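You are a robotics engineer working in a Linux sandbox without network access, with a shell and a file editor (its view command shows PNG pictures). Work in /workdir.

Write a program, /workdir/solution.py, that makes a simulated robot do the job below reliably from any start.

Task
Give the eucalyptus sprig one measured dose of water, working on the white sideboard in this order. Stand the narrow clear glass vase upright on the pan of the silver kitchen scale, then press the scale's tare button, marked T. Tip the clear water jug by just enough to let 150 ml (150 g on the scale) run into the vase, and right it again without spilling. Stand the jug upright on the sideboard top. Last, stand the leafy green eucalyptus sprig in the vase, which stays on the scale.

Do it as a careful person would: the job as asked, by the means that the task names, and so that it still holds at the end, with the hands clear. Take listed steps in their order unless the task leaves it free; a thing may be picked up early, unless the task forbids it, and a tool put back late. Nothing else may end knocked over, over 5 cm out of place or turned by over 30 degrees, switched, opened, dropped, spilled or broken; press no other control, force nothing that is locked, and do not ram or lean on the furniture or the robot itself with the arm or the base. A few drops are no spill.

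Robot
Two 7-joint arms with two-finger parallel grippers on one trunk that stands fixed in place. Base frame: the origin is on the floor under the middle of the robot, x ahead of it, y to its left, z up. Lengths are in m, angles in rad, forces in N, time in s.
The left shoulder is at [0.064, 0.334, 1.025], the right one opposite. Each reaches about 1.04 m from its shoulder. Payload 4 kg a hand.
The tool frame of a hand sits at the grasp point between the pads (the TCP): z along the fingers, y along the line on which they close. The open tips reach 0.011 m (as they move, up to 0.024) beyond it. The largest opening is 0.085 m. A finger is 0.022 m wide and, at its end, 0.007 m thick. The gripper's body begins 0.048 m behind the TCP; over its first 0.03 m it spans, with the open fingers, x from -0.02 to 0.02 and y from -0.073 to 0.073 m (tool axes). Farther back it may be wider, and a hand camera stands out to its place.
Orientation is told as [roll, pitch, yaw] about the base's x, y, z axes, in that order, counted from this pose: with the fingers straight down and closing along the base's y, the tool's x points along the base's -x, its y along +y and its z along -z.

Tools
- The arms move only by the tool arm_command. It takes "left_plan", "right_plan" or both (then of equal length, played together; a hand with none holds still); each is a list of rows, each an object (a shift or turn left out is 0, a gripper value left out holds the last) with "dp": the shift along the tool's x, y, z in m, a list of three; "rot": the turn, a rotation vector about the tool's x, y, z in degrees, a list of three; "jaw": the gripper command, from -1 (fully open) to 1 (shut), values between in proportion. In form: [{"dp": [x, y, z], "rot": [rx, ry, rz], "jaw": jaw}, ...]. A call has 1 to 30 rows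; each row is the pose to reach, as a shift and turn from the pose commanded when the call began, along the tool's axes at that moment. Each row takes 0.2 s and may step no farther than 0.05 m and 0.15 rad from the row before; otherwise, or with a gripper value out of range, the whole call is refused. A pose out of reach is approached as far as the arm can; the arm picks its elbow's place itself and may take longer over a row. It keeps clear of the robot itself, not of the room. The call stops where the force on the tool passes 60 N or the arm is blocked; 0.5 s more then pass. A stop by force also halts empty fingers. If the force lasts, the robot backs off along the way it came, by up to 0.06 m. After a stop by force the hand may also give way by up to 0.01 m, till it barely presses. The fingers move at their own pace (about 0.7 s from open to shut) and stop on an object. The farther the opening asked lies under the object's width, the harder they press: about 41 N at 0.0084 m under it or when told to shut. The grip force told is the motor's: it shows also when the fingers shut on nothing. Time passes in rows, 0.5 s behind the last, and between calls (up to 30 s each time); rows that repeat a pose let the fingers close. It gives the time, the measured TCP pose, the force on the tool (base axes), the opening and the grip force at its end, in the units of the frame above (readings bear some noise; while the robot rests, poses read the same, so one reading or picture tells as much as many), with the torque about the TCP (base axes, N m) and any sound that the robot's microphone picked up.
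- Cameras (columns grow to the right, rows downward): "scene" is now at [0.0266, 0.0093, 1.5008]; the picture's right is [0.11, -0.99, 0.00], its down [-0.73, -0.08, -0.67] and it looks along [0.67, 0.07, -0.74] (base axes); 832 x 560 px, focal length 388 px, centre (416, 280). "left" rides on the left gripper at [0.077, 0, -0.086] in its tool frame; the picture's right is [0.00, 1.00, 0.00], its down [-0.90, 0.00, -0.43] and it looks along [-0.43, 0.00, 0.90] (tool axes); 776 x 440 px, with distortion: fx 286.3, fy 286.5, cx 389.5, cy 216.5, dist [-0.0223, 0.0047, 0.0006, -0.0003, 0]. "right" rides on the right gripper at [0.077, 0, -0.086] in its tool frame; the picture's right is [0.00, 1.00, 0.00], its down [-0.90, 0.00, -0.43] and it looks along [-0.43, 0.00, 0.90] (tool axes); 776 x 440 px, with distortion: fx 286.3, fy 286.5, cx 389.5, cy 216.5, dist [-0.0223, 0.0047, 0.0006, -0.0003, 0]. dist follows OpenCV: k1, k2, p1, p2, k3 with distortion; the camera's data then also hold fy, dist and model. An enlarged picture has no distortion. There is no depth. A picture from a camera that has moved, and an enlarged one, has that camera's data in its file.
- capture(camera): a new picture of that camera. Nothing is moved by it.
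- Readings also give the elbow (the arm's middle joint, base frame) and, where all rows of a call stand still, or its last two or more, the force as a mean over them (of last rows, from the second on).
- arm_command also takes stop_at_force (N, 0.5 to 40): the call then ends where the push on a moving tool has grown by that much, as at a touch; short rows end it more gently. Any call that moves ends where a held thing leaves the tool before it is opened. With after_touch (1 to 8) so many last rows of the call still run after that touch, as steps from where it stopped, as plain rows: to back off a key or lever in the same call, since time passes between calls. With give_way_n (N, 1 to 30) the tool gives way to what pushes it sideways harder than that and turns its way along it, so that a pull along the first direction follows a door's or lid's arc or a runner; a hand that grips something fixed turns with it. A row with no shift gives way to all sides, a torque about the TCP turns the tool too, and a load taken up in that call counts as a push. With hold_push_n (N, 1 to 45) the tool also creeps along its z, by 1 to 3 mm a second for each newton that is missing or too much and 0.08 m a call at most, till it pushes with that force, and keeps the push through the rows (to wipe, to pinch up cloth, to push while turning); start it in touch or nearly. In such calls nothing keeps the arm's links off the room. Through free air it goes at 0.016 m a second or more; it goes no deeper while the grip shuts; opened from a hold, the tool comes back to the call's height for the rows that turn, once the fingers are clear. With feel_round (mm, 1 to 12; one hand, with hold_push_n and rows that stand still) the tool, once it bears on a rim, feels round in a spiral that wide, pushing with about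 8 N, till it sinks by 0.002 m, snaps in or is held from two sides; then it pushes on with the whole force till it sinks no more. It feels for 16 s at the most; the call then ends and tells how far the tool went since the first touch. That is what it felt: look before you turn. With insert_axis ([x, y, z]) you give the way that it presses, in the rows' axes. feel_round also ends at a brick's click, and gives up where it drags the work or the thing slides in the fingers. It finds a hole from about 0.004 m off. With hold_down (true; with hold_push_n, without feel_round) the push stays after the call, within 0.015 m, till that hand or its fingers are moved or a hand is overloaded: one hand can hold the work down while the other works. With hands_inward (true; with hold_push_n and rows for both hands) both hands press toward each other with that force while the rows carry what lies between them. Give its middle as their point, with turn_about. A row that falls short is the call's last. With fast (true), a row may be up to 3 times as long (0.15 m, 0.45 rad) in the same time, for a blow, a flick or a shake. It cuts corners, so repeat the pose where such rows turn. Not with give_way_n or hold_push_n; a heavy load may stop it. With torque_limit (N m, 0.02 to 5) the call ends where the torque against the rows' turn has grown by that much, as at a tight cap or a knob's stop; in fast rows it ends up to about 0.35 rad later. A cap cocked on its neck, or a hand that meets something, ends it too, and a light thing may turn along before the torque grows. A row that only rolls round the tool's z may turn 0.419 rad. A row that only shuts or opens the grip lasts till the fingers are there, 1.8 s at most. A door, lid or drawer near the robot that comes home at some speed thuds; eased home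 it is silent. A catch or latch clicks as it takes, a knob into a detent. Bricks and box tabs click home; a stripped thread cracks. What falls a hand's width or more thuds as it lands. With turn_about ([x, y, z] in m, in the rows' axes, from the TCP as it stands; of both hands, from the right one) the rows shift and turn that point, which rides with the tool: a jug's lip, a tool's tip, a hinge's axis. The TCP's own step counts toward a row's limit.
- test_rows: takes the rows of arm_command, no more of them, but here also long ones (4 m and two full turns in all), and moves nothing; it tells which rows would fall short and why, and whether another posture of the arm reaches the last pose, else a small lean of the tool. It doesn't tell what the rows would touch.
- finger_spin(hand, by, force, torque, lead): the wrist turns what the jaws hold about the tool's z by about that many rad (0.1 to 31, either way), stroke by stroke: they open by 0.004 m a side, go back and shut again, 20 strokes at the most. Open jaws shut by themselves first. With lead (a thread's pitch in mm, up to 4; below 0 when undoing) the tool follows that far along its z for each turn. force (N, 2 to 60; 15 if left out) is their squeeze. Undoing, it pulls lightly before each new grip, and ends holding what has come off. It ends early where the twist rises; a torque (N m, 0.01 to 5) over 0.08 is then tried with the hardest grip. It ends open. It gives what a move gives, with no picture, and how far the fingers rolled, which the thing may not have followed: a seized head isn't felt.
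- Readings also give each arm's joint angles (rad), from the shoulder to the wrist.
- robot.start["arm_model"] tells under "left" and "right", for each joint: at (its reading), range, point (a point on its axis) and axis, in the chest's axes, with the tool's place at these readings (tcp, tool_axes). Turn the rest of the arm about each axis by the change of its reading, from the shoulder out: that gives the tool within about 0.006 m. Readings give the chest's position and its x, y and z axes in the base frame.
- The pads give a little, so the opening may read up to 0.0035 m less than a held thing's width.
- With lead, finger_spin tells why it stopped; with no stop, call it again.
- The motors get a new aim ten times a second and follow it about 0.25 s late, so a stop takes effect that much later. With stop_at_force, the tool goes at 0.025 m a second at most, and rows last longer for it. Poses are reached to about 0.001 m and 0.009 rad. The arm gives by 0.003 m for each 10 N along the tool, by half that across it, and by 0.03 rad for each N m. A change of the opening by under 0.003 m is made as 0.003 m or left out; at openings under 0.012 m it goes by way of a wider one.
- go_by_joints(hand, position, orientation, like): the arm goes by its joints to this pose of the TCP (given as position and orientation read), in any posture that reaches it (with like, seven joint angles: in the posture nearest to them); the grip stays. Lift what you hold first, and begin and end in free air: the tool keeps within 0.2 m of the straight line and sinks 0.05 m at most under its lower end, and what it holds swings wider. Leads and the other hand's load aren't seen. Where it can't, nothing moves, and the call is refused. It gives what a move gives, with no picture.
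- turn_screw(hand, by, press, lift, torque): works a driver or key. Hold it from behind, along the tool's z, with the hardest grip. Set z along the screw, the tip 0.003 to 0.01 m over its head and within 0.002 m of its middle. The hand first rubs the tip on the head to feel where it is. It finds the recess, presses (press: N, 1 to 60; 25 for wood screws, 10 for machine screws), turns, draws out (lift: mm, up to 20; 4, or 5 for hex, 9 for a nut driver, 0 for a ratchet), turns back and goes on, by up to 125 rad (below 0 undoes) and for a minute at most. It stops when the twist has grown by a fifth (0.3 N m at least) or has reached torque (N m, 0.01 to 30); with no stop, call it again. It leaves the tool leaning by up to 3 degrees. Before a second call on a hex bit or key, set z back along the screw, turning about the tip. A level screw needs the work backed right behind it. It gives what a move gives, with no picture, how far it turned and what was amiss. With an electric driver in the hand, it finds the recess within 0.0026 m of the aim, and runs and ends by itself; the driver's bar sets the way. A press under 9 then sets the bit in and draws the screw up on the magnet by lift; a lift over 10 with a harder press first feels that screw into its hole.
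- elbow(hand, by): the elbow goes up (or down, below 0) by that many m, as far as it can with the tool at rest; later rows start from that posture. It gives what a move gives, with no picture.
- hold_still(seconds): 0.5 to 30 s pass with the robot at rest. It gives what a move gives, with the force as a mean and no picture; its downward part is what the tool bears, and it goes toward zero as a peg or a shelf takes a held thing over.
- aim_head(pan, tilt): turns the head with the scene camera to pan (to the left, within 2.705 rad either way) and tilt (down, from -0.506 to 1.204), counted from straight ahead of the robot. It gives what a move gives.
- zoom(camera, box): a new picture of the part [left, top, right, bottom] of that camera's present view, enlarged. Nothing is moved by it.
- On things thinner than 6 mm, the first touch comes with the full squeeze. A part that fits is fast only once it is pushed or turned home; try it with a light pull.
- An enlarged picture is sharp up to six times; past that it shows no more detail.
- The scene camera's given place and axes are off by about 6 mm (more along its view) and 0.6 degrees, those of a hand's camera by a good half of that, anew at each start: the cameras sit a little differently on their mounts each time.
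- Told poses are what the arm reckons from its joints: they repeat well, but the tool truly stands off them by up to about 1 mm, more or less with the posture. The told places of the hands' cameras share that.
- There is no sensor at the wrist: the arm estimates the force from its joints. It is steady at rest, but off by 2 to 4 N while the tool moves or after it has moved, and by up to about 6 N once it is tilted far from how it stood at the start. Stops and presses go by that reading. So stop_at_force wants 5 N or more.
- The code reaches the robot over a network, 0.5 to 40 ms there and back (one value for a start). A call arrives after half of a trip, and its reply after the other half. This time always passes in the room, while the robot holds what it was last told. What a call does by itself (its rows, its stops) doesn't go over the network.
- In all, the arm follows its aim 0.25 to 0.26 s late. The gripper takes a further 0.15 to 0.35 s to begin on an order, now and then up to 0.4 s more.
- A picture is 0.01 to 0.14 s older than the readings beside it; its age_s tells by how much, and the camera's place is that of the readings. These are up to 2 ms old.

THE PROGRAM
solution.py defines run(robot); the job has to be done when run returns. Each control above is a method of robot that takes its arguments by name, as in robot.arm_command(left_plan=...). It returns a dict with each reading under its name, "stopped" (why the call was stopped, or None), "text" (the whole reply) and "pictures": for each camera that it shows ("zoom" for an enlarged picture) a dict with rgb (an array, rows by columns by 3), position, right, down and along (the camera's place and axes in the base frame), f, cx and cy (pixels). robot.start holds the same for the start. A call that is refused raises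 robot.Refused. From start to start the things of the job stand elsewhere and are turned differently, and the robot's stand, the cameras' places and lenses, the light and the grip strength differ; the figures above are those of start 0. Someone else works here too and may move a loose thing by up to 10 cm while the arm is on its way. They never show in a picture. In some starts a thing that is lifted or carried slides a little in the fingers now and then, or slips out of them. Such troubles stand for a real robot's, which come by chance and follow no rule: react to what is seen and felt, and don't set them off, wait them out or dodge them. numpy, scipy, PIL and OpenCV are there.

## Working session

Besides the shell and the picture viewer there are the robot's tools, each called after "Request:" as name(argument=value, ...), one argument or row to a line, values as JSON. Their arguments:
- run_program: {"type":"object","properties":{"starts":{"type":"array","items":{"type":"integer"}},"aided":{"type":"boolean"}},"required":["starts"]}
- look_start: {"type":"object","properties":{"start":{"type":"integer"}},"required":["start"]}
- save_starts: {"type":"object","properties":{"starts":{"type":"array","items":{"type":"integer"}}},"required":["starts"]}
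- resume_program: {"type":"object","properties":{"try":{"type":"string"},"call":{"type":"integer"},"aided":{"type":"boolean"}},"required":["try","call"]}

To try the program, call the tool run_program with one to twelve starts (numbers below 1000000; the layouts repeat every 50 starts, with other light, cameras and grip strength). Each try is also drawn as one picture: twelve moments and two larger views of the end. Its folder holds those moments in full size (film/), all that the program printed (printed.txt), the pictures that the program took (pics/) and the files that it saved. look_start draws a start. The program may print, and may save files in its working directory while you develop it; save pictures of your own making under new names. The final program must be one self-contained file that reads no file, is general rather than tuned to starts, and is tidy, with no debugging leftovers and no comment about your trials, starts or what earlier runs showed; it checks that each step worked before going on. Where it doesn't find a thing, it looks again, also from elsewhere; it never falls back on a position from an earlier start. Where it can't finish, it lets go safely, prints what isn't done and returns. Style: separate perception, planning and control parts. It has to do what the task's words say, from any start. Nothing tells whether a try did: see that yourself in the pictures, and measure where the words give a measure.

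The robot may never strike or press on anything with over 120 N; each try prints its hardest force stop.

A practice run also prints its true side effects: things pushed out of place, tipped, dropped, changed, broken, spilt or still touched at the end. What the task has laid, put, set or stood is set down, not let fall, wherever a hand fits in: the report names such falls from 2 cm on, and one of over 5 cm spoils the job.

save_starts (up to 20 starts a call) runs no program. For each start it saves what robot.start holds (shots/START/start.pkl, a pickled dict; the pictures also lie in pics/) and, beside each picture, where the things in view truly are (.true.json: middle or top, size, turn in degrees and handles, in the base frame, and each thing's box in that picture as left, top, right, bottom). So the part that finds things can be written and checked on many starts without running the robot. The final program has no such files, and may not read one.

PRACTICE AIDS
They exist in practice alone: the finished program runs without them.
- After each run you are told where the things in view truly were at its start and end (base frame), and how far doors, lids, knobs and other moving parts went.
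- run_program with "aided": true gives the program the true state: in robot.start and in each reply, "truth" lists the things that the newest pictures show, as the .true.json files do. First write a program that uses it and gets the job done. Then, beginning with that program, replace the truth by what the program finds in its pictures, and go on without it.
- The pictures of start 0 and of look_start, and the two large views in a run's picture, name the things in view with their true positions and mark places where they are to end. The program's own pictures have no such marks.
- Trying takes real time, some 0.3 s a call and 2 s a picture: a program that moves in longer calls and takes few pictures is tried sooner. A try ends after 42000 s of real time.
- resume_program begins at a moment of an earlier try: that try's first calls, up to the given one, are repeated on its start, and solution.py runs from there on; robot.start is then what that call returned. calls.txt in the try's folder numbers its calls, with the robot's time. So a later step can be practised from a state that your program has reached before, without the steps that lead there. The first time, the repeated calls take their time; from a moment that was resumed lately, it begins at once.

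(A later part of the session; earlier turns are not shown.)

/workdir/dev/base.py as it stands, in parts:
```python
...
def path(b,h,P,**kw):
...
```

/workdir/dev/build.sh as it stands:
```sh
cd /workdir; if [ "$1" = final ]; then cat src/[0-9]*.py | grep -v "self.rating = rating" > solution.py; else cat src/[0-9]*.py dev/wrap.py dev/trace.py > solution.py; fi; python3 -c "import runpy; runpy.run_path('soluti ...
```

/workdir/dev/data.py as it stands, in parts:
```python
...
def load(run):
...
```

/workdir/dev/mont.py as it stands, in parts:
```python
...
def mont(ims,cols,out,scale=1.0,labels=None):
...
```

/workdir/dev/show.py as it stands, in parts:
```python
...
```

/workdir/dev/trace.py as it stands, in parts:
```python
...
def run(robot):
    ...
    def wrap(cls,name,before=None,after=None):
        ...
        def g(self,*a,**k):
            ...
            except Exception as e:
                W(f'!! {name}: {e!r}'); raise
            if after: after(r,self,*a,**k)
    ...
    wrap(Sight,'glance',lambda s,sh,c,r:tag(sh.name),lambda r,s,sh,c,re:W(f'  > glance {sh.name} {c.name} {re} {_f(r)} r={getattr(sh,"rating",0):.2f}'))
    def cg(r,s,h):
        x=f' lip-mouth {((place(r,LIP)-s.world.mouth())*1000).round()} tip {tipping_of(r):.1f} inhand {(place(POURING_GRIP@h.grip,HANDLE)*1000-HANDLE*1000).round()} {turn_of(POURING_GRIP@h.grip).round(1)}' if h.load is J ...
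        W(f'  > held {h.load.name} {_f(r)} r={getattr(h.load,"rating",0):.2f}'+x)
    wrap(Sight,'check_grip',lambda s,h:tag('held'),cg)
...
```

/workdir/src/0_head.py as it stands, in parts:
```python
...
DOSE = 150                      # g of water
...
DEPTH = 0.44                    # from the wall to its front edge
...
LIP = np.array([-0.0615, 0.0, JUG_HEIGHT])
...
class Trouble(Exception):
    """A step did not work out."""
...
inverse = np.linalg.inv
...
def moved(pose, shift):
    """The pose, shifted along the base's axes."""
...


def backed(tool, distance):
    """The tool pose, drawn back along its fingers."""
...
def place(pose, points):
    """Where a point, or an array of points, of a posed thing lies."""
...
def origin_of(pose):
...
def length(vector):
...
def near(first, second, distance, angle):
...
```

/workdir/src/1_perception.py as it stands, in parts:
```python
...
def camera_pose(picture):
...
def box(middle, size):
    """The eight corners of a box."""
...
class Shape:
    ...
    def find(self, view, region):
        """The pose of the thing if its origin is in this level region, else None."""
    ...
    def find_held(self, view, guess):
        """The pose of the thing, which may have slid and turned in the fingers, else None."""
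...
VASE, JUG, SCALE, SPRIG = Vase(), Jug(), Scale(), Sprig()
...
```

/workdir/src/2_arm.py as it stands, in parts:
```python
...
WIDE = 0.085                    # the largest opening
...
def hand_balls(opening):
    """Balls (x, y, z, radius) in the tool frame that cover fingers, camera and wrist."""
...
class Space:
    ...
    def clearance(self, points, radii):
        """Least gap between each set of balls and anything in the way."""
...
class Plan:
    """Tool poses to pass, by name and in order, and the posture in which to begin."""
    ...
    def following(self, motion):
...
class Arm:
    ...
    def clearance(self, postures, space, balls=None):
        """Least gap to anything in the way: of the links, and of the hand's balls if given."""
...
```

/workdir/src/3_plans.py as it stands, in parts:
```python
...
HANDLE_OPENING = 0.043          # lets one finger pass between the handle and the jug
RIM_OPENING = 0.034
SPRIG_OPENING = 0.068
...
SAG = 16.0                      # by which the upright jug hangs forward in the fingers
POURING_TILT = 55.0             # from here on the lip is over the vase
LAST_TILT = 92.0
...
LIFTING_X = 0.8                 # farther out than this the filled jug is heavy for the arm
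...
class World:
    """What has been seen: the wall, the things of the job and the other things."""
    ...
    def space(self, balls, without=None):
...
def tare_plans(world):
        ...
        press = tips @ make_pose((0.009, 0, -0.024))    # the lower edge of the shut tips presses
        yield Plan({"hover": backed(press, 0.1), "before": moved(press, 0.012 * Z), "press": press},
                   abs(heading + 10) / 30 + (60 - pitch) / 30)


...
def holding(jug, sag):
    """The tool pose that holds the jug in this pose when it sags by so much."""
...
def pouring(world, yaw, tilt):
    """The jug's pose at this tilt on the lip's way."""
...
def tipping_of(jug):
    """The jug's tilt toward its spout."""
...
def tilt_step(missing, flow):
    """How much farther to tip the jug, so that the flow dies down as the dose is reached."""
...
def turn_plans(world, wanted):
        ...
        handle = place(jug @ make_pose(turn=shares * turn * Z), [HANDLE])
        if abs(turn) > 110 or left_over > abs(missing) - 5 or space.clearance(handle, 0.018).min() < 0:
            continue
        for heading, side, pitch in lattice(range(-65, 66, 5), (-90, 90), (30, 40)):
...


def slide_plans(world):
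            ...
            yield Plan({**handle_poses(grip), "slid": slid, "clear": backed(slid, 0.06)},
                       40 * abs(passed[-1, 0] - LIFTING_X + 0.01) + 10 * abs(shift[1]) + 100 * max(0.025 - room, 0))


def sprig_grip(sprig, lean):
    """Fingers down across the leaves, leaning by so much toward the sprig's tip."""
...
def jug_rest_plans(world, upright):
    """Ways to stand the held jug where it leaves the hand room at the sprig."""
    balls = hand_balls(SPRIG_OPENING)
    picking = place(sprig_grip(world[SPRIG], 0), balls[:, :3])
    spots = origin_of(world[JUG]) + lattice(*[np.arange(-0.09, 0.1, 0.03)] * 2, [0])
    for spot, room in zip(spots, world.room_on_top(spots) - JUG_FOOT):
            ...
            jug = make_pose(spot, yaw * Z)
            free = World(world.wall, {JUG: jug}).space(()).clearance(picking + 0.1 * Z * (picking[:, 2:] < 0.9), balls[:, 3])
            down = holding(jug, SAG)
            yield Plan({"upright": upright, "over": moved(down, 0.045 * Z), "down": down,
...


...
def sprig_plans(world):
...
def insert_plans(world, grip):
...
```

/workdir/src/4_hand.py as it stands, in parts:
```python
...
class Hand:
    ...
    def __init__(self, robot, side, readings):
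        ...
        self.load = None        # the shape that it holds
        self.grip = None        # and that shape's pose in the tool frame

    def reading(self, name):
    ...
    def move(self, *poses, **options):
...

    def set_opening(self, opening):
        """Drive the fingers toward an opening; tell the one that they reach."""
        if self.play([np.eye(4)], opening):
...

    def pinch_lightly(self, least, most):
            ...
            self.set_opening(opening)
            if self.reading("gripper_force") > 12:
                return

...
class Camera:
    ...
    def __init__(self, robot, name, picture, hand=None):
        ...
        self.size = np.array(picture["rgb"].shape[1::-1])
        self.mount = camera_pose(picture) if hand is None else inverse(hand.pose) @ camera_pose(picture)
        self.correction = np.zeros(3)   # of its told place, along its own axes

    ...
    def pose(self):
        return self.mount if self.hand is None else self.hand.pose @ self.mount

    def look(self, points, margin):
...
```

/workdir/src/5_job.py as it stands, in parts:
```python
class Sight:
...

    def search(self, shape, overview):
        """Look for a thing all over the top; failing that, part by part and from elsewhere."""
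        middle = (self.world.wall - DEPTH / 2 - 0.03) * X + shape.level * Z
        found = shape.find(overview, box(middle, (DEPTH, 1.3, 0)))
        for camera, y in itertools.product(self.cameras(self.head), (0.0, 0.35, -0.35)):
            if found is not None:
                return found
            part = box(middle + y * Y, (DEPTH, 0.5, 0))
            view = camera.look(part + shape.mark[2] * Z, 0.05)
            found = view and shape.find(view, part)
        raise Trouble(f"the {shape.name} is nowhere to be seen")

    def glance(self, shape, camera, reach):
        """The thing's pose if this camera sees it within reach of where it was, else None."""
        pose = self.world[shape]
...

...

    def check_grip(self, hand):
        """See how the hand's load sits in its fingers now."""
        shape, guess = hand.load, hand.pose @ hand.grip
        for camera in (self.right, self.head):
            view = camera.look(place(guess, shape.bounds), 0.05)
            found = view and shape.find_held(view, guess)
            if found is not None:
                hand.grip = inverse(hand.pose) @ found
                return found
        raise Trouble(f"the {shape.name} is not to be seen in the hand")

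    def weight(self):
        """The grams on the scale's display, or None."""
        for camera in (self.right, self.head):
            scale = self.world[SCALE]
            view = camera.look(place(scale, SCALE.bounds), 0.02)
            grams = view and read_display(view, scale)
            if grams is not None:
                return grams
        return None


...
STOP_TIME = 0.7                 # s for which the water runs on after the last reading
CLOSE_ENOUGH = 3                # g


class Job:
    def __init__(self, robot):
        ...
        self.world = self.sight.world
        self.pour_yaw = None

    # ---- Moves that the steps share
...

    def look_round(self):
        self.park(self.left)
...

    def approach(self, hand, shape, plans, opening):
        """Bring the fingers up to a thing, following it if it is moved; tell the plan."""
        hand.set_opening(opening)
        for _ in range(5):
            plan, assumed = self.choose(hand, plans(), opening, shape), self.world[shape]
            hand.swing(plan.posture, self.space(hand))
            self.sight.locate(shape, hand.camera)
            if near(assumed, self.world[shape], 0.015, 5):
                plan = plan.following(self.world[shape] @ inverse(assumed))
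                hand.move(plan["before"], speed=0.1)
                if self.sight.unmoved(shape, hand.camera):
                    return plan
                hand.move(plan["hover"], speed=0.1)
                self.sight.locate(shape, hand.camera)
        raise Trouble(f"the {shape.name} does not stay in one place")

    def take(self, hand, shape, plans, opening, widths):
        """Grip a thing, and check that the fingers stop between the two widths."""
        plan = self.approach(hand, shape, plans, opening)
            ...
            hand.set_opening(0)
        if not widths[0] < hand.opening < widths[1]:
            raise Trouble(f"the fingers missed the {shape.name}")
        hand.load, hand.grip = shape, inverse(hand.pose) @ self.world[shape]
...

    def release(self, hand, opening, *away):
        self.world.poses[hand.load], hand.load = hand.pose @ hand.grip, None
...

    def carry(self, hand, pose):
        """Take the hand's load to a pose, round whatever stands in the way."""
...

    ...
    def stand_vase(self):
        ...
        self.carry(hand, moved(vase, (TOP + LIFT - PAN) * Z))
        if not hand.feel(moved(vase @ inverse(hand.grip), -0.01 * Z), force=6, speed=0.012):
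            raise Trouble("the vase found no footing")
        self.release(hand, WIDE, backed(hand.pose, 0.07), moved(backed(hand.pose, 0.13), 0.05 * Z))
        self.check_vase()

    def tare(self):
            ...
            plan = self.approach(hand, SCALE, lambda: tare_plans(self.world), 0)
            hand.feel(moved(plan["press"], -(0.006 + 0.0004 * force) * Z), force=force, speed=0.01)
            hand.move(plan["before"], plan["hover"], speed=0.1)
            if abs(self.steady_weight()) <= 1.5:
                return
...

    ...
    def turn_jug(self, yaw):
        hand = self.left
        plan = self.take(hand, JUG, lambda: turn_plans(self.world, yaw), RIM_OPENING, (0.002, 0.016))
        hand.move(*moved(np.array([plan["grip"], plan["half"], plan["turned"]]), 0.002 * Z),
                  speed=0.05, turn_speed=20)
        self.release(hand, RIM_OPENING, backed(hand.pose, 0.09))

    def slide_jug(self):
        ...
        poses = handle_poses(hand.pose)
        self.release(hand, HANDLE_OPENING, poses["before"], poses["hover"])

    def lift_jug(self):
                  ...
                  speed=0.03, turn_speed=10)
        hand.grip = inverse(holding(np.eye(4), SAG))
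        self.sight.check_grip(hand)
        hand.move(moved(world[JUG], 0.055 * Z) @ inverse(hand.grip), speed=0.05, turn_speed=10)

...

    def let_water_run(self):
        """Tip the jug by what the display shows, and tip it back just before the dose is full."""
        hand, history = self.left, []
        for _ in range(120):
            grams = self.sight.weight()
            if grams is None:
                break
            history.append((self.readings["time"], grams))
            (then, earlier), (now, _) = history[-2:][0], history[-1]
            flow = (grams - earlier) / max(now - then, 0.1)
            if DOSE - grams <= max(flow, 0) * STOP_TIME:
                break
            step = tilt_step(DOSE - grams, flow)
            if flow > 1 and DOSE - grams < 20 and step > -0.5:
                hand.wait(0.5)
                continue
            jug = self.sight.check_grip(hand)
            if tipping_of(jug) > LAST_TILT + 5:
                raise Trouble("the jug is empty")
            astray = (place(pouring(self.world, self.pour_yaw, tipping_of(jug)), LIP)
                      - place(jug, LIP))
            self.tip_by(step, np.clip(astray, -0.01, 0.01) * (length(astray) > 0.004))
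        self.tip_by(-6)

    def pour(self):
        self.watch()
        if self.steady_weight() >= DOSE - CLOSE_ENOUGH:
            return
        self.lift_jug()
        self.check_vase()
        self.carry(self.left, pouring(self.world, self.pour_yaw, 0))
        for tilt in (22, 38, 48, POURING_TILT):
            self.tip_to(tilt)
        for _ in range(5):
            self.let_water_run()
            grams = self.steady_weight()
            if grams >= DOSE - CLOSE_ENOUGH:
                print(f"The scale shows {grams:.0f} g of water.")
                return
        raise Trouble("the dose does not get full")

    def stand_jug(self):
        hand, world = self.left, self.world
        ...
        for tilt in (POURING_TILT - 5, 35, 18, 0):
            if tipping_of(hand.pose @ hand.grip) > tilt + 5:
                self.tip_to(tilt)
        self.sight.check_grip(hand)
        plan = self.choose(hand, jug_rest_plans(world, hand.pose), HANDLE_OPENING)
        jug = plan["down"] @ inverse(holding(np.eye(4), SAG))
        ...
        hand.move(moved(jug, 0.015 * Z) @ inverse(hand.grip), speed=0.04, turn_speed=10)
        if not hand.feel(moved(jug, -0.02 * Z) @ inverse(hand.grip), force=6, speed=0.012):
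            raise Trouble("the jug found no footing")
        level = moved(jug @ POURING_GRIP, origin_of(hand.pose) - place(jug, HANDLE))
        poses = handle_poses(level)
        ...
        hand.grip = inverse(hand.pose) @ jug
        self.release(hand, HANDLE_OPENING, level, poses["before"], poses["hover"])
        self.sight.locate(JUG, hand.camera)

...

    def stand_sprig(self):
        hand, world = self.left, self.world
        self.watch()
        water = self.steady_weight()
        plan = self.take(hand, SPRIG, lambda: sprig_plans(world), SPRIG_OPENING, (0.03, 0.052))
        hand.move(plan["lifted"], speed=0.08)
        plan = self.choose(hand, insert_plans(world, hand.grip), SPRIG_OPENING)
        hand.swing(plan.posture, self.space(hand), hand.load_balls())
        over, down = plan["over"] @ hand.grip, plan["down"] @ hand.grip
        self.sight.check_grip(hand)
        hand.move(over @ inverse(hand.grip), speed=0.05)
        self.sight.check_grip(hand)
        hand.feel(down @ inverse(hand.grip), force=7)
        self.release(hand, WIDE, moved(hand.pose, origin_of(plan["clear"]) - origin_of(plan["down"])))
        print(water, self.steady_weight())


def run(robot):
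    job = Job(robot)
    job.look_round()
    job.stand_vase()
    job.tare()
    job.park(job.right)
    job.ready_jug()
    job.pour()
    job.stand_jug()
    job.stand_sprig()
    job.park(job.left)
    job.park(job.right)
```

```bash
cd /workdir && cat > dev/edit.py <<'EOF'
def sub(path, *pairs):
    p='/workdir/src/'+path; s=open(p).read()
    for a,b in zip(pairs[::2],pairs[1::2]):
        assert s.count(a)==1, (s.count(a), a)
        s=s.replace(a,b)
    open(p,'w').write(s)
def block(path, start, end, new):
    """replace from start marker up to (not incl.) end marker"""
    p='/workdir/src/'+path; s=open(p).read()
    assert s.count(start)==1,(s.count(start),start)
    i=s.index(start); j=len(s) if end is None else s.index(end,i+len(start))
    open(p,'w').write(s[:i]+new+s[j:])
EOF
cat > /tmp/e.py <<'EOF'
exec(open('/workdir/dev/edit.py').read())
sub('3_plans.py','''        yield Plan({"hover": backed(press, 0.1), "before": moved(press, 0.012 * Z), "press": press},
''','''        yield Plan({"hover": backed(press, 0.1), "before": backed(press, 0.07),
                    "over": moved(press, 0.012 * Z), "press": press},
''',
'''                       40 * abs(passed[-1, 0] - LIFTING_X + 0.01) + 10 * abs(shift[1]) + 100 * max(0.025 - room, 0))''',
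'''                       40 * abs(passed[-1, 0] - LIFTING_X + 0.01) + 10 * abs(shift[1])
                       + 100 * max(0.025 - room, 0))''',
'''        if abs(turn) > 110 or left_over > abs(missing) - 5 or space.clearance(handle, 0.018).min() < 0:
''','''        room = space.clearance(handle, 0.018).min()
        if abs(turn) > 110 or left_over > abs(missing) - 5 or room < 0:
''',
'''    balls = hand_balls(SPRIG_OPENING)
    picking = place(sprig_grip(world[SPRIG], 0), balls[:, :3])
''','''    balls = hand_balls(SPRIG_OPENING)
    picking = place(backed(sprig_grip(world[SPRIG], 0), 0.05), balls[:, :3])
''',
'''            free = World(world.wall, {JUG: jug}).space(()).clearance(picking + 0.1 * Z * (picking[:, 2:] < 0.9), balls[:, 3])
''','''            free = World(world.wall, {JUG: jug}).space(()).clearance(picking, balls[:, 3])
''')
sub('4_hand.py','''    def set_opening(self, opening):
''','''    def lower(self, depth):
        """Go down till the load stands. A touch counts once a second try gets no farther."""
        goal = moved(self.pose, -depth * Z)
        touches = []
        while len(touches) < 2 or not near(*touches[-2:], 0.004, 2):
            if len(touches) > 5 or not self.feel(goal, force=5.5, speed=0.012):
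                raise Trouble(f"the {self.load.name} found no footing")
            touches.append(self.pose)

    def holds(self):
        """Whether the fingers press on something."""
        return self.reading("gripper_force") > 10 and self.opening > 0.002

    def set_opening(self, opening):
''',
'''            if self.reading("gripper_force") > 12:
''','''            if self.holds():
''',
'''        self.mount = camera_pose(picture) if hand is None else inverse(hand.pose) @ camera_pose(picture)
''','''        self.mount = inverse(hand.pose if hand else np.eye(4)) @ camera_pose(picture)
''',
'''        return self.mount if self.hand is None else self.hand.pose @ self.mount
''','''        return self.hand.pose @ self.mount if self.hand else self.mount
''')
block('5_job.py','    def search(self, shape, overview):','    def glance(','''    def search(self, shape, overview):
        """Look for a thing all over the top; failing that, part by part and from elsewhere."""
        middle = (self.world.wall - DEPTH / 2 - 0.03) * X + shape.level * Z
        found = shape.find(overview, box(middle, (DEPTH, 1.3, 0)))
        for camera, y in itertools.product(self.cameras(self.head), (0.0, 0.35, -0.35)):
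            if found is None:
                part = box(middle + y * Y, (DEPTH, 0.5, 0))
                view = camera.look(part + shape.mark[2] * Z, 0.05)
                found = view and shape.find(view, part)
        if found is None:
            raise Trouble(f"the {shape.name} is nowhere to be seen")
        return found

''')
block('5_job.py','    def approach(self','    def take(','''    def approach(self, hand, shape, plans, opening):
        """Bring the fingers up to a thing, following it if it is moved; tell the plan."""
        hand.set_opening(opening)
        hand_hides_it = False
        for _ in range(5):
            plan, assumed = self.choose(hand, plans(), opening, shape), self.world[shape]
            hand.swing(plan.posture, self.space(hand))
            self.sight.locate(shape, hand.camera)
            if near(assumed, self.world[shape], 0.015, 5):
                plan = plan.following(self.world[shape] @ inverse(assumed))
                hand.move(plan["before"], speed=0.1)
                if hand_hides_it or self.sight.unmoved(shape, hand.camera):
                    return plan
                hand.move(plan["hover"], speed=0.1)
                hand_hides_it = self.sight.unmoved(shape, hand.camera)
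        raise Trouble(f"the {shape.name} does not stay in one place")

''')
sub('5_job.py','''        if not hand.feel(moved(vase @ inverse(hand.grip), -0.01 * Z), force=6, speed=0.012):
            raise Trouble("the vase found no footing")
''','''        hand.lower(LIFT)
''',
'''            hand.feel(moved(plan["press"], -(0.006 + 0.0004 * force) * Z), force=force, speed=0.01)
            hand.move(plan["before"], plan["hover"], speed=0.1)
''','''            hand.move(plan["over"], speed=0.1)
            hand.feel(moved(plan["press"], -(0.006 + 0.0004 * force) * Z), force=force, speed=0.01)
            hand.move(plan["over"], plan["hover"], speed=0.1)
''',
'''        if not hand.feel(moved(jug, -0.02 * Z) @ inverse(hand.grip), force=6, speed=0.012):
            raise Trouble("the jug found no footing")
''','''        hand.lower(0.04)
''')
EOF
python3 /tmp/e.py; python3 dev/show.py 016_start3 '## stand_vase' '## tare' vase
```

```text
## stand_vase call 27
28 t=25.5 {right: 1} p=[.4552 -.4734 1.2118] w=.0851 g=.1 F=[2.8 1.5 .6]   T:[.771 -.284 .9] y-54.0 t0
 > plan ([down clear] 1.1 [.48 .51 .04 1.97 -1.21 -.75 .67])
29 t=28.6 go_by_joints {hand: right} p=[.6629 -.304 1.165] w=.0851 g=.0 F=[.8 1.2 1.4]   T:[.771 -.284 .9] y-54.0 t0
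30 t=31.4 go_by_joints {hand: right} p=[.6813 -.2501 1.0113] w=.0851 g=.0 F=[3.1 1.5 1.3]   T:[.771 -.284 .9] y-54.0 t0
31 t=32.4 hold_still {seconds: .5} p=[.4557 .4728 1.2117] w=.0851 g=.1 F=[.9 -1.3 .1]   T:[.771 -.284 .9] y-54.0 t0
 > glance vase right .03 [771 -285 820] y0 t0.0 r=.55
 > glance vase right .03 [771 -285 820] y0 t0.0 r=.55
34 t=34.5 {right: 7} p=[.7155 -.2653 .932] w=.0851 g=.0 F=[3.7 1.0 1.4]   T:[.771 -.284 .9] y-54.0 t0
 > glance vase right .02 [771 -285 820] y0 t0.0 r=.43
36 t=38.1 {right: 15 stop_at_force: 10} p=[.7715 -.2849 .9056] w=.0851 g=.1 F=[2.3 2.7 1.8]   T:[.771 -.284 .9] y-54.0 t0
37 t=39.9 {right: 1} p=[.7712 -.2848 .9052] w=.0707 g=35.6 F=[1.8 2.9 2.0]   T:[.771 -.284 .9] y-54.0 t0
38 t=41.6 {right: 6} p=[.7718 -.2852 .9452] w=.0707 g=35.7 F=[2.5 1.7 -2.2]   T:[.771 -.285 .94] y-54.0 t0
 > glance scale scene .02 [827 -82 838] y0 t0.0 r=.54
40 t=45.5 {right: 16} p=[.8152 -.0792 .9459] w=.0707 g=35.6 F=[1.9 1.6 -.9]   T:[.815 -.079 .941] y-53.0 t0
41 t=49.0 {right: 16 stop_at_force: 6} p=[.8172 -.0797 .9234] w=.0707 g=35.5 F=[2.3 1.4 .2] stopped in row 15 (right hand): touch; the commanded pose now lies on the rows line as far along as the tool got   T:[.817 -.079 .918] y-53.0 t0
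42 t=50.1 {right: 1} p=[.8173 -.0797 .9236] w=.0851 g=.1 F=[2.0 1.2 2.2]   T:[.817 -.079 .918] y-53.0 t0
43 t=53.2 {right: 13} p=[.7057 -.0386 1.0262] w=.0851 g=.0 F=[3.6 .3 2.8]   T:[.817 -.079 .918] y-53.0 t0
 > glance scale right .03 [829 -86 838] y-0 t0.0 r=.56
 > glance vase right .03 [818 -80 838] y0 t0.0 r=.53
```

```bash
cd /workdir && cat > /tmp/e.py <<'EOF'
exec(open('/workdir/dev/edit.py').read())
sub('4_hand.py','''        self.grip = None        # and that shape's pose in the tool frame
''','''        self.grip = None        # that shape's pose in the tool frame
        self.errand = None      # the plan and the opening with which it last went up to a thing
''')
block('5_job.py','    def check_grip(self, hand):','    def weight(','''    def check_grip(self, hand):
        """See how the hand's load sits in its fingers now; tell its pose, or None if unseen."""
        shape, guess = hand.load, hand.pose @ hand.grip
        for camera in (self.right, self.head):
            view = camera.look(place(guess, shape.bounds), 0.05)
            found = view and shape.find_held(view, guess)
            if found is not None:
                hand.grip = inverse(hand.pose) @ found
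                return found
        return None

    def held(self, hand):
        """The pose of the hand's load, which has to be in sight."""
        found = self.check_grip(hand)
        if found is None:
            raise Trouble(f"the {hand.load.name} is not to be seen in the hand")
        return found

''')
block('5_job.py','    def look_round(self):','    def approach(','''    def put_back(self, hand):
        """Take the load back to where it was picked up."""
        plan, _ = hand.errand
        if not near(hand.pose, plan["grip"], 0.15, 5):
            hand.swing(plan.posture, self.space(hand), hand.load_balls())
        hand.move(moved(plan["grip"], LIFT * Z), speed=0.08)
        hand.feel(plan["grip"])

    def let_go(self, hand):
        """Set down what the hand holds, open it and draw it back."""
        hand.wait(1.0)
        if hand.holds() and hand.load is JUG and self.pour_yaw is not None:
            self.stand_jug()
            return
        if hand.holds() and hand.load in (VASE, SPRIG):
            self.put_back(hand)
        self.release(hand, backed(hand.pose, 0.07))

    def clear_hands(self):
        for hand in (self.left, self.right):
            if hand.errand:
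                self.let_go(hand)
        for hand in (self.left, self.right):
            self.park(hand)

    def look_round(self):
        self.clear_hands()
        self.sight.survey()

''')
sub('5_job.py','''                hand.move(plan["before"], speed=0.1)
                if hand_hides''','''                hand.errand = plan, opening
                hand.move(plan["before"], speed=0.1)
                if hand_hides''',
'''        if not widths[0] < hand.opening < widths[1]:
''','''        if not (hand.holds() and widths[0] < hand.opening < widths[1]):
''',
'''        self.release(hand, WIDE, backed(hand.pose, 0.07), moved''','''        self.release(hand, backed(hand.pose, 0.07), moved''',
'''            hand.move(plan["over"], plan["hover"], speed=0.1)
''','''            hand.move(plan["over"], plan["hover"], speed=0.1)
            hand.errand = None
''',
'''self.release(hand, RIM_OPENING, backed''','''self.release(hand, backed''',
'''self.release(hand, HANDLE_OPENING, poses["before"]''','''self.release(hand, poses["before"]''',
'''self.release(hand, HANDLE_OPENING, level''','''self.release(hand, level''',
'''        self.pour_yaw = None
''','''        self.pour_yaw = None    # of the jug, while it is lifted for pouring
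''',
'''        hand.grip = inverse(holding(np.eye(4), SAG))
        self.sight.check_grip(hand)
''','''        hand.grip = inverse(holding(np.eye(4), SAG))
        self.sight.held(hand)
''',
'''        hand = self.left
        self.sight.check_grip(hand)
        hand.move(pouring(''','''        hand = self.left
        hand.move(pouring(''',
'''            if tipping_of(hand.pose @ hand.grip) > tilt + 5:
                self.tip_to(tilt)
''','''            if tipping_of(hand.pose @ hand.grip) > tilt + 5:
                self.sight.check_grip(hand)
                self.tip_to(tilt)
''',
'''CLOSE_ENOUGH = 3                # g
''','''CLOSE_ENOUGH = 3                # g
TOO_MUCH = 10                   # g
''')
block('5_job.py','    def release(self','    def carry(','''    def release(self, hand, *away):
        """Open the fingers as wide as they came, and leave by these poses."""
        if hand.load:
            self.world.poses[hand.load] = hand.pose @ hand.grip
        hand.set_opening(hand.errand[1])
        hand.load = hand.errand = self.pour_yaw = None
        hand.move(*away, speed=0.08)

''')
block('5_job.py','    def let_water_run(self):','    def stand_jug(','''    def let_water_run(self):
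        """Tip the jug by what the display shows, till the dose is all but full."""
        hand, history = self.left, []
        for _ in range(120):
            grams = self.sight.weight()
            if grams is None:
                return
            history.append((self.readings["time"], grams))
            (then, earlier), (now, _) = history[-2:][0], history[-1]
            flow = (grams - earlier) / max(now - then, 0.1)
            if DOSE - grams <= max(flow, 0) * STOP_TIME or grams < earlier - 5:
                return
            step = tilt_step(DOSE - grams, flow)
            if flow > 1 and DOSE - grams < 20 and step > -0.5:
                hand.wait(0.5)
                continue
            jug = self.sight.held(hand)
            if tipping_of(jug) > LAST_TILT + 5:
                raise Trouble("the jug is empty")
            astray = (place(pouring(self.world, self.pour_yaw, tipping_of(jug)), LIP)
                      - place(jug, LIP))
            self.tip_by(step, np.clip(astray, -0.01, 0.01) * (length(astray) > 0.004))

    def pour(self):
        self.park(self.right)
        self.ready_jug()
        self.watch()
        self.water = self.steady_weight()
        if self.water >= DOSE - CLOSE_ENOUGH:
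            return
        self.lift_jug()
        self.check_vase()
        self.carry(self.left, pouring(self.world, self.pour_yaw, 0))
        for tilt in (22, 38, 48, POURING_TILT):
            self.sight.held(self.left)
            self.tip_to(tilt)
        for _ in range(5):
            try:
                self.let_water_run()
            finally:
                self.tip_by(-6)
            self.water = self.steady_weight()
            if self.water >= DOSE - CLOSE_ENOUGH:
                return
        raise Trouble("the dose does not get full")

''')
block('5_job.py','    def stand_sprig(self):',None,'''    def stand_sprig(self):
        hand, world = self.left, self.world
        self.watch()
        self.water = self.steady_weight()
        plan = self.take(hand, SPRIG, lambda: sprig_plans(world), SPRIG_OPENING, (0.03, 0.052))
        hand.move(plan["lifted"], speed=0.08)
        plan = self.choose(hand, insert_plans(world, hand.grip), SPRIG_OPENING)
        hand.swing(plan.posture, self.space(hand), hand.load_balls())
        over, down = plan["over"] @ hand.grip, plan["down"] @ hand.grip
        self.sight.held(hand)
        hand.move(over @ inverse(hand.grip), speed=0.05)
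        self.sight.held(hand)
        hand.feel(down @ inverse(hand.grip), force=7)
        self.release(hand, moved(hand.pose, origin_of(plan["clear"]) - origin_of(plan["down"])))
        print(self.water, self.steady_weight())

    # ---- The whole

    def attempt(self, step, tries=5):
        """Do a step; after trouble, let go, look round and begin it anew. Tell if it worked."""
        for again in range(tries):
            try:
                if again:
                    self.look_round()
                    self.stand_vase()
                step()
                return True
            except (Trouble, self.robot.Refused) as trouble:
                print(f"Trouble: {trouble}")
        return False

    def do(self):
        """Do the steps in their order, as far as they work; tell what is left undone."""
        steps = {"find the things": self.look_round,
                 "stand the vase on the scale": self.stand_vase,
                 "press the tare button": self.tare,
                 f"pour {DOSE} g of water": self.pour,
                 "stand the jug on the sideboard": self.stand_jug,
                 "stand the sprig in the vase": self.stand_sprig}
        undone = list(itertools.dropwhile(lambda name: self.attempt(steps[name]), steps))
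        if self.water > DOSE + TOO_MUCH:
            undone.append(f"stop the water at {DOSE} g")
        if not any(self.attempt(self.clear_hands, tries=1) for _ in range(3)):
            undone.append("take the hands away")
        return undone


def run(robot):
    job = Job(robot)
    undone = job.do()
    print(f"The vase holds {job.water:.0f} g of water.")
    print(f"Not done: {'; '.join(undone)}." if undone else "The job is done.")
''')
sub('5_job.py','''        self.pour_yaw = None    # of the jug, while it is lifted for pouring
''','''        self.pour_yaw = None    # of the jug, while it is lifted for pouring
        self.water = 0          # g in the vase, as last read
''')
EOF
python3 /tmp/e.py; python3 - <<'EOF'
s=open('/workdir/dev/trace.py').read()
s=s.replace("    def cg(r,s,h):\n","    def cg(r,s,h):\n        if r is None: return W(f'  > held {h.load.name} None r={getattr(h.load,\"rating\",0):.2f}')\n")
s=s.replace("W(f'!! {name}: {e!r}'); raise","\n                if not hasattr(e,'seen'): W(f'!! {name}: {e!r}')\n                e.seen=1; raise".lstrip())
open('/workdir/dev/trace.py','w').write(s)
EOF
sh dev/build.sh
```

```text
1647 solution.py
```

Request:
run_program(
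  starts=[21,1,3],
  aided=true,
)

```text
start 21: the program ran to its end; ended at 286 s after 360 calls; force stops 0; side effects: sprig on the floor; picture: runs/017_start21/film.png
truly, at the start (base frame, m): glass vase middle [0.69, -0.246, 0.9], turned 26.0 degrees; kitchen scale pan top [0.728, 0.028, 0.838], turned -90.0 degrees; kitchen scale tare button middle [0.624, -0.027, 0.839], slid to -0.0 (shut 0.0, open 0.002); water jug middle [0.768, 0.238, 0.925], turned 68.0 degrees; sideboard top top [0.762, -0.15, 0.82], turned -90.0 degrees; eucalyptus sprig middle [0.674, 0.42, 0.828], turned -174.0 degrees
truly, at the end (base frame, m): glass vase middle [0.718, 0.036, 0.918], turned 27.0 degrees; kitchen scale pan top [0.728, 0.028, 0.838], turned -90.0 degrees; kitchen scale tare button middle [0.624, -0.027, 0.839], slid to -0.0 (shut 0.0, open 0.002); water jug middle [0.76, 0.241, 0.925], turned 78.0 degrees; sideboard top top [0.762, -0.15, 0.82], turned -90.0 degrees; eucalyptus sprig middle [0.073, 0.283, 0.007], turned 158.0 degrees; press wheel middle [0.75, -0.505, 1.114], turned to 0.0 degrees (shut 0.0, open 2400.0); press platen middle [0.75, -0.5, 0.925], slid to 0.0 (shut 0.0, open 0.06)
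truly, parts that move: kitchen scale tare button slides from 0 (shut) to 2 (open) mm: -0 at the start, -0 to 1.5 on the way, -0 at the end; press wheel turns from 0 (shut) to 2400 (open) degrees: 0 at the start, 0 to 0 on the way, 0 at the end; press platen slides from 0 (shut) to 60 (open) mm: 0 at the start, 0 to 0 on the way, 0 at the end; top sideboard drawer slides from 0 (shut) to 328 (open) mm: 0 at the start, 0 to 0 on the way, 0 at the end; dial turns from 0 (shut) to 355 (open) degrees: 0 at the start, 0 to 0 on the way, 0 at the end; left sideboard door turns from 0 (shut) to 108 (open) degrees: 0 at the start, 0 to 0 on the way, 0 at the end
Trouble: the left arm was stopped: stopped (left hand): the held thing left the tool; the commanded pose is now the measured one
Trouble: the sprig is nowhere to be seen
Trouble: the sprig is nowhere to be seen
Trouble: the sprig is nowhere to be seen
Trouble: the sprig is nowhere to be seen
The vase holds 153 g of water.
Not done: stand the sprig in the vase.

start 1: the program ran to its end; ended at 344 s after 429 calls; force stops 0; side effects: none; picture: runs/017_start1/film.png
truly, at the start (base frame, m): glass vase middle [0.735, -0.222, 0.9], turned -7.0 degrees; kitchen scale pan top [0.778, -0.022, 0.838], turned -90.0 degrees; kitchen scale tare button middle [0.674, -0.077, 0.839], slid to -0.0 (shut 0.0, open 0.002); water jug middle [0.84, 0.18, 0.925], turned -80.0 degrees; sideboard top top [0.812, -0.2, 0.82], turned -90.0 degrees; eucalyptus sprig middle [0.695, 0.319, 0.828], turned 85.0 degrees
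truly, at the end (base frame, m): glass vase middle [0.763, -0.015, 0.918], turned -5.0 degrees; kitchen scale pan top [0.778, -0.022, 0.838], turned -90.0 degrees; kitchen scale tare button middle [0.674, -0.077, 0.839], slid to -0.0 (shut 0.0, open 0.002); water jug middle [0.802, 0.231, 0.925], turned 92.0 degrees; sideboard top top [0.812, -0.2, 0.82], turned -90.0 degrees; eucalyptus sprig middle [0.908, -0.303, 0.827], turned 157.0 degrees; press wheel middle [0.8, -0.555, 1.114], turned to 0.0 degrees (shut 0.0, open 2400.0)
truly, parts that move: kitchen scale tare button slides from 0 (shut) to 2 (open) mm: -0 at the start, -0 to 1 on the way, -0 at the end; press wheel turns from 0 (shut) to 2400 (open) degrees: 0 at the start, 0 to 0 on the way, 0 at the end; press platen slides from 0 (shut) to 60 (open) mm: 0 at the start, 0 to 0 on the way, 0 at the end; top sideboard drawer slides from 0 (shut) to 328 (open) mm: 0 at the start, 0 to 0 on the way, 0 at the end; dial turns from 0 (shut) to 355 (open) degrees: 0 at the start, 0 to 0 on the way, 0 at the end; left sideboard door turns from 0 (shut) to 108 (open) degrees: 0 at the start, 0 to 0 on the way, 0 at the end
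Trouble: the left arm was stopped: stopped (left hand): the held thing left the tool; the commanded pose is now the measured one
Trouble: the sprig is nowhere to be seen
Trouble: the sprig is nowhere to be seen
Trouble: the sprig is nowhere to be seen
Trouble: the sprig is nowhere to be seen
The vase holds 152 g of water.
Not done: stand the sprig in the vase.

start 3: the program ran to its end; ended at 531 s after 516 calls; force stops 0; side effects: none; picture: runs/017_start3/film.png
truly, at the start (base frame, m): glass vase middle [0.771, -0.284, 0.9], turned -54.0 degrees; kitchen scale pan top [0.828, -0.085, 0.838], turned -90.0 degrees; kitchen scale tare button middle [0.724, -0.14, 0.839], slid to -0.0 (shut 0.0, open 0.002); water jug middle [0.891, 0.129, 0.925], turned -176.0 degrees; sideboard top top [0.862, -0.25, 0.82], turned -90.0 degrees; eucalyptus sprig middle [0.804, 0.279, 0.828], turned 169.0 degrees
truly, at the end (base frame, m): glass vase middle [0.815, -0.079, 0.918], turned -49.0 degrees; kitchen scale pan top [0.828, -0.085, 0.838], turned -90.0 degrees; kitchen scale tare button middle [0.724, -0.14, 0.839], slid to -0.0 (shut 0.0, open 0.002); water jug middle [0.769, 0.112, 0.925], turned 60.0 degrees; sideboard top top [0.862, -0.25, 0.82], turned -90.0 degrees; eucalyptus sprig middle [0.804, 0.278, 0.828], turned 166.0 degrees; press wheel middle [0.85, -0.605, 1.114], turned to 0.0 degrees (shut 0.0, open 2400.0)
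truly, parts that move: kitchen scale tare button slides from 0 (shut) to 2 (open) mm: -0 at the start, -0 to 1.2 on the way, -0 at the end; press wheel turns from 0 (shut) to 2400 (open) degrees: 0 at the start, 0 to 0 on the way, 0 at the end; press platen slides from 0 (shut) to 60 (open) mm: 0 at the start, 0 to 0 on the way, 0 at the end; top sideboard drawer slides from 0 (shut) to 328 (open) mm: 0 at the start, 0 to 0 on the way, 0 at the end; dial turns from 0 (shut) to 355 (open) degrees: 0 at the start, 0 to 0 on the way, 0 at the end; left sideboard door turns from 0 (shut) to 108 (open) degrees: 0 at the start, 0 to 0 on the way, 0 at the end
Trouble: the sprig is not to be seen in the hand
Trouble: the jug is not to be seen where it was
Trouble: the jug is not to be seen where it was
Trouble: the sprig is not to be seen in the hand
Trouble: the sprig is not to be seen in the hand
The vase holds 148 g of water.
Not done: stand the sprig in the vase.
```

```bash
cd /workdir; for s in 21 1; do python3 dev/show.py 017_start$s '## stand_sprig' '## look_round' sprig | tail -14; echo; done; python3 dev/show.py 017_start3 '## stand_sprig' '## look_round' sprig | tail -14
```

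```text
255 t=213.1 hold_still {seconds: .5} p=[.6125 .4061 .974] w=.0688 g=.0 F=[-.5 -.8 1.2]   T:[.674 .42 .828] y-174.0 t0
 > glance sprig left .03 [613 409 827] y-162 t0.0 r=.57
 > glance sprig left .03 [613 409 827] y-162 t0.0 r=.57
258 t=215.4 {left: 6} p=[.613 .4087 .8948] w=.0688 g=.0 F=[-1.3 -.3 1.7]   T:[.674 .42 .828] y-174.0 t0
 > glance sprig left .02 [613 409 827] y-162 t0.0 r=.52
260 t=218.8 {left: 13 stop_at_force: 10} p=[.612 .4093 .8447] w=.0688 g=.0 F=[-.5 -.9 1.1]   T:[.674 .42 .828] y-174.0 t0
261 t=219.9 {left: 1} p=[.612 .4093 .8447] w=.0486 g=.1 F=[-.4 -.9 1.0]   T:[.674 .42 .828] y-174.0 t0
262 t=221.1 {left: 1} p=[.612 .4093 .8447] w=.0456 g=.1 F=[-.5 -.9 1.0]   T:[.674 .42 .828] y-174.0 t0
263 t=222.3 {left: 1} p=[.612 .4093 .8447] w=.0429 g=.1 F=[-.5 -.9 1.0]   T:[.674 .42 .828] y-175.0 t0
264 t=223.5 {left: 1} p=[.612 .4093 .8448] w=.0414 g=17.4 F=[-.5 -.9 1.2]   T:[.674 .42 .828] y-175.0 t0
265 t=226.2 {left: 11} p=[.6133 .4091 .9746] w=.0414 g=17.2 F=[.5 -.6 .3]   T:[.675 .42 .958] y-176.0 t1
 > plan ([down clear] 1.6 [-.07 .57 -1.02 1.79 -.71 -1.04 .9])
266 t=230.3 go_by_joints {hand: left} p=[.711 .3688 1.2724] w=.0399 g=.0 F=[2.3 -3.8 1.4] [heard: thud thud] stopped (left hand): the held thing left the tool   T:[.564 .358 .838] y38.0 t177
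!! stand_sprig: Trouble(the left arm was stopped: stopped (left hand): the held thing left the tool)

328 t=272.8 hold_still {seconds: .5} p=[.695 .3796 .9746] w=.0685 g=.1 F=[1.3 2.2 -1.4]   T:[.695 .319 .828] y85.0 t0
 > glance sprig left .03 [695 379 827] y97 t0.0 r=.54
330 t=275.0 {left: 7} p=[.6949 .3796 .8939] w=.0678 g=.1 F=[1.1 .8 -.1]   T:[.695 .319 .828] y85.0 t0
 > glance sprig left .02 [694 379 827] y97 t0.0 r=.54
332 t=278.1 {left: 12 stop_at_force: 10} p=[.6949 .3787 .8447] w=.0678 g=.1 F=[.2 1.7 -.9]   T:[.695 .319 .828] y85.0 t0
333 t=279.2 {left: 1} p=[.6948 .3786 .8447] w=.0493 g=.0 F=[.1 1.6 -.7]   T:[.695 .319 .828] y85.0 t0
334 t=280.4 {left: 1} p=[.6948 .3787 .8447] w=.0464 g=.2 F=[.2 1.6 -.7]   T:[.695 .319 .828] y85.0 t0
335 t=281.6 {left: 1} p=[.6948 .3787 .8446] w=.0432 g=.1 F=[.1 1.9 -.7]   T:[.695 .319 .828] y85.0 t0
336 t=282.8 {left: 1} p=[.6948 .3786 .8448] w=.0416 g=16.7 F=[.3 1.7 -.8]   T:[.695 .319 .828] y85.0 t0
337 t=285.5 {left: 11} p=[.6938 .3798 .9751] w=.0416 g=16.6 F=[.5 .2 -1.5]   T:[.694 .32 .958] y85.0 t0
 > plan ([down clear] .9 [-.19 .89 -1.37 1.63 -.55 -.96 1.22])
338 t=288.5 go_by_joints {hand: left} p=[.6582 .505 1.326] w=.0416 g=16.9 F=[2.9 2.7 -.4]   T:[.67 .493 1.266] y84.0 t70
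339 t=291.9 go_by_joints {hand: left} p=[.7511 .0097 1.2428] w=.04 g=.0 F=[1.9 3.6 1.3] [heard: thud] stopped (left hand): the held thing left the tool   T:[.861 -.266 .957] y128.0 t117
!! stand_sprig: Trouble(the left arm was stopped: stopped (left hand): the held thing left the tool)

296 t=270.2 {left: 11} p=[.7424 .2869 .9741] w=.0416 g=17.0 F=[.2 1.0 -.1]   T:[.804 .28 .957] y168.0 t1
 > plan ([down clear] 2.1 [.38 .93 -.92 1.08 2.33 1.18 -1.83])
REFUSED go_by_joints it found no way there; nothing moved {hand: left position: [.8474859713040612 .30565855394346186 1.3961076899552767] orientation: [-.9647516226218296 -.8665718356853488 .7523340419026814] like: [-.10002032322581286 .5984248981149791 .1206731890484295 .5180067710439455 2.494537811155951 -.9641463984613512
297 t=272.3 go_by_joints {hand: left} p=[.8359 .2867 1.1528] w=.0416 g=16.5 F=[-1.7 .6 -1.0]   T:[.897 .286 1.171] y178.0 t35
298 t=274.4 go_by_joints {hand: left} p=[.8474 .3056 1.3965] w=.0416 g=16.7 F=[.6 -1.7 -2.5]   T:[.891 .321 1.441] y-151.0 t68
REFUSED go_by_joints it found no way there; nothing moved {hand: left position: [.9208655720861335 .05843280418810182 1.3799992029035164] orientation: [-1.68501731120233 .3808885054388378 1.194188426902268] like: [.14170393820307614 .7625428072973308 -.4015999780055646 .8006195993286369 2.4138472394041863 .10978468864528979 -
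REFUSED go_by_joints it found no way there; nothing moved {hand: left position: [.9126844782528166 .17098895585922536 1.4002958287682463] orientation: [-1.4866571525628975 -.30892925354422385 1.1468821530223732] like: [.03585196910153807 .6807714036486654 -.09279998900278229 .6588097996643185 2.415423619702093 -.43460765567735
299 t=275.8 go_by_joints {hand: left} p=[.8879 .2357 1.4011] w=.0416 g=17.1 F=[1.3 -2.1 -1.0]   T:[.929 .267 1.44] y-126.0 t77
300 t=277.4 go_by_joints {hand: left} p=[.9126 .1705 1.4002] w=.0416 g=16.5 F=[1.9 -1.6 -.8]   T:[.952 .214 1.426] y-115.0 t85
301 t=279.8 go_by_joints {hand: left} p=[.9213 .0586 1.3795] w=.0416 g=17.1 F=[.7 -.8 -1.6]   T:[.959 .109 1.367] y-11.0 t96
302 t=283.6 go_by_joints {hand: left} p=[.7971 -.0766 1.2401] w=.0416 g=17.1 F=[2.4 -2.5 -.4]   T:[.815 -.075 1.179] y-92.0 t90
303 t=284.6 hold_still {seconds: .5} p=[.7972 -.0763 1.2406] w=.0416 g=16.5 F=[2.4 -2.3 -.3]   T:[.815 -.074 1.18] y-93.0 t90
 > held sprig None r=.13
!! stand_sprig: Trouble(the sprig is not to be seen in the hand)
```

```bash
cd /workdir && cat > dev/tagged.py <<'EOF'
exec(open('/workdir/dev/data.py').read())
# tagged.py run tag slice cols scale
run='/workdir/runs/'+sys.argv[1]
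D=[d for d in load(run) if d['tag']==sys.argv[2] or sys.argv[2]=='*']
sel=eval('D['+sys.argv[3]+']'); sel=sel if isinstance(sel,list) else [sel]
print([(d['camera'],os.path.basename(d['png'])[:3],d['st']['time']) for d in sel])
os.system(f'python3 dev/mont.py dev/v/w.png {sys.argv[4]} {sys.argv[5]} '+' '.join(d['png'] for d in sel))
EOF
python3 dev/tagged.py 017_start3 held -4: 2 0.9; grep -l -i sprig runs/0{05,06,07,08,09,10,11}*/printed.txt; grep -o "sprig \[[^]]*\] y[-0-9.]* t[0-9]*" runs/009_start12/log.txt | uniq | tail -22
```

```text
[('right', '294', 229.0), ('scene', '338', 284.6), ('scene', '458', 390.8), ('scene', '536', 488.4)]
runs/006_start21/printed.txtgrep: runs/009_start12/log.txt: No such file or directory
```

View /workdir/dev/v/w.png

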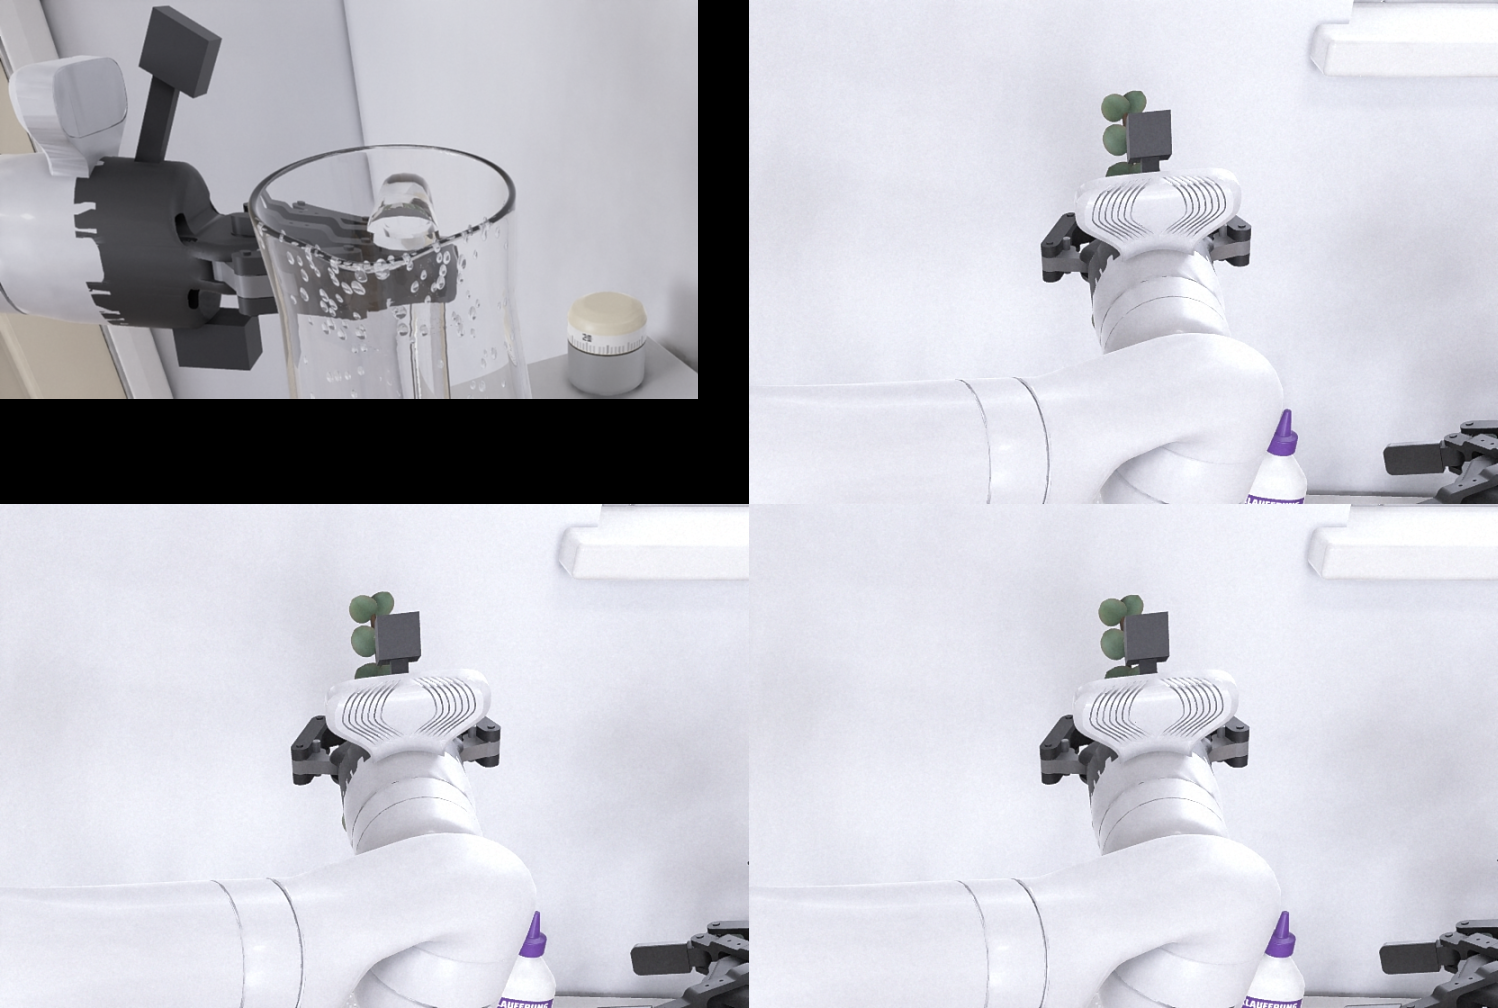

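```bash
cd /workdir && grep -i sprig runs/006_start21/printed.txt | cut -c1-170 | tail -30; sed -n '334,340p' runs/017_start1/calls.txt | cut -c1-150; python3 dev/tagged.py 017_start1 sprig -2: 2 1.0; grep -c sprig runs/0{07,08,09,10,11,14}*/log.txt 2>/dev/null
```

```text
[{'name': 'glass vase', 'centre': [0.73, 0.03, 0.918], 'size': [0.085, 0.085, 0.16], 'yaw': 43.0, 'tilt': 0, 'foot_top_z': [0.838, 0.998]}, {'name': 'kitchen scale pan', 
334 280.4 s arm_command
335 281.6 s arm_command
336 282.8 s arm_command
337 285.5 s arm_command
338 288.5 s go_by_joints
339 291.9 s go_by_joints
340 293.4 s hold_still
[('left', '360', 272.8), ('left', '362', 275.0)]
runs/014_start58/log.txt:7
```

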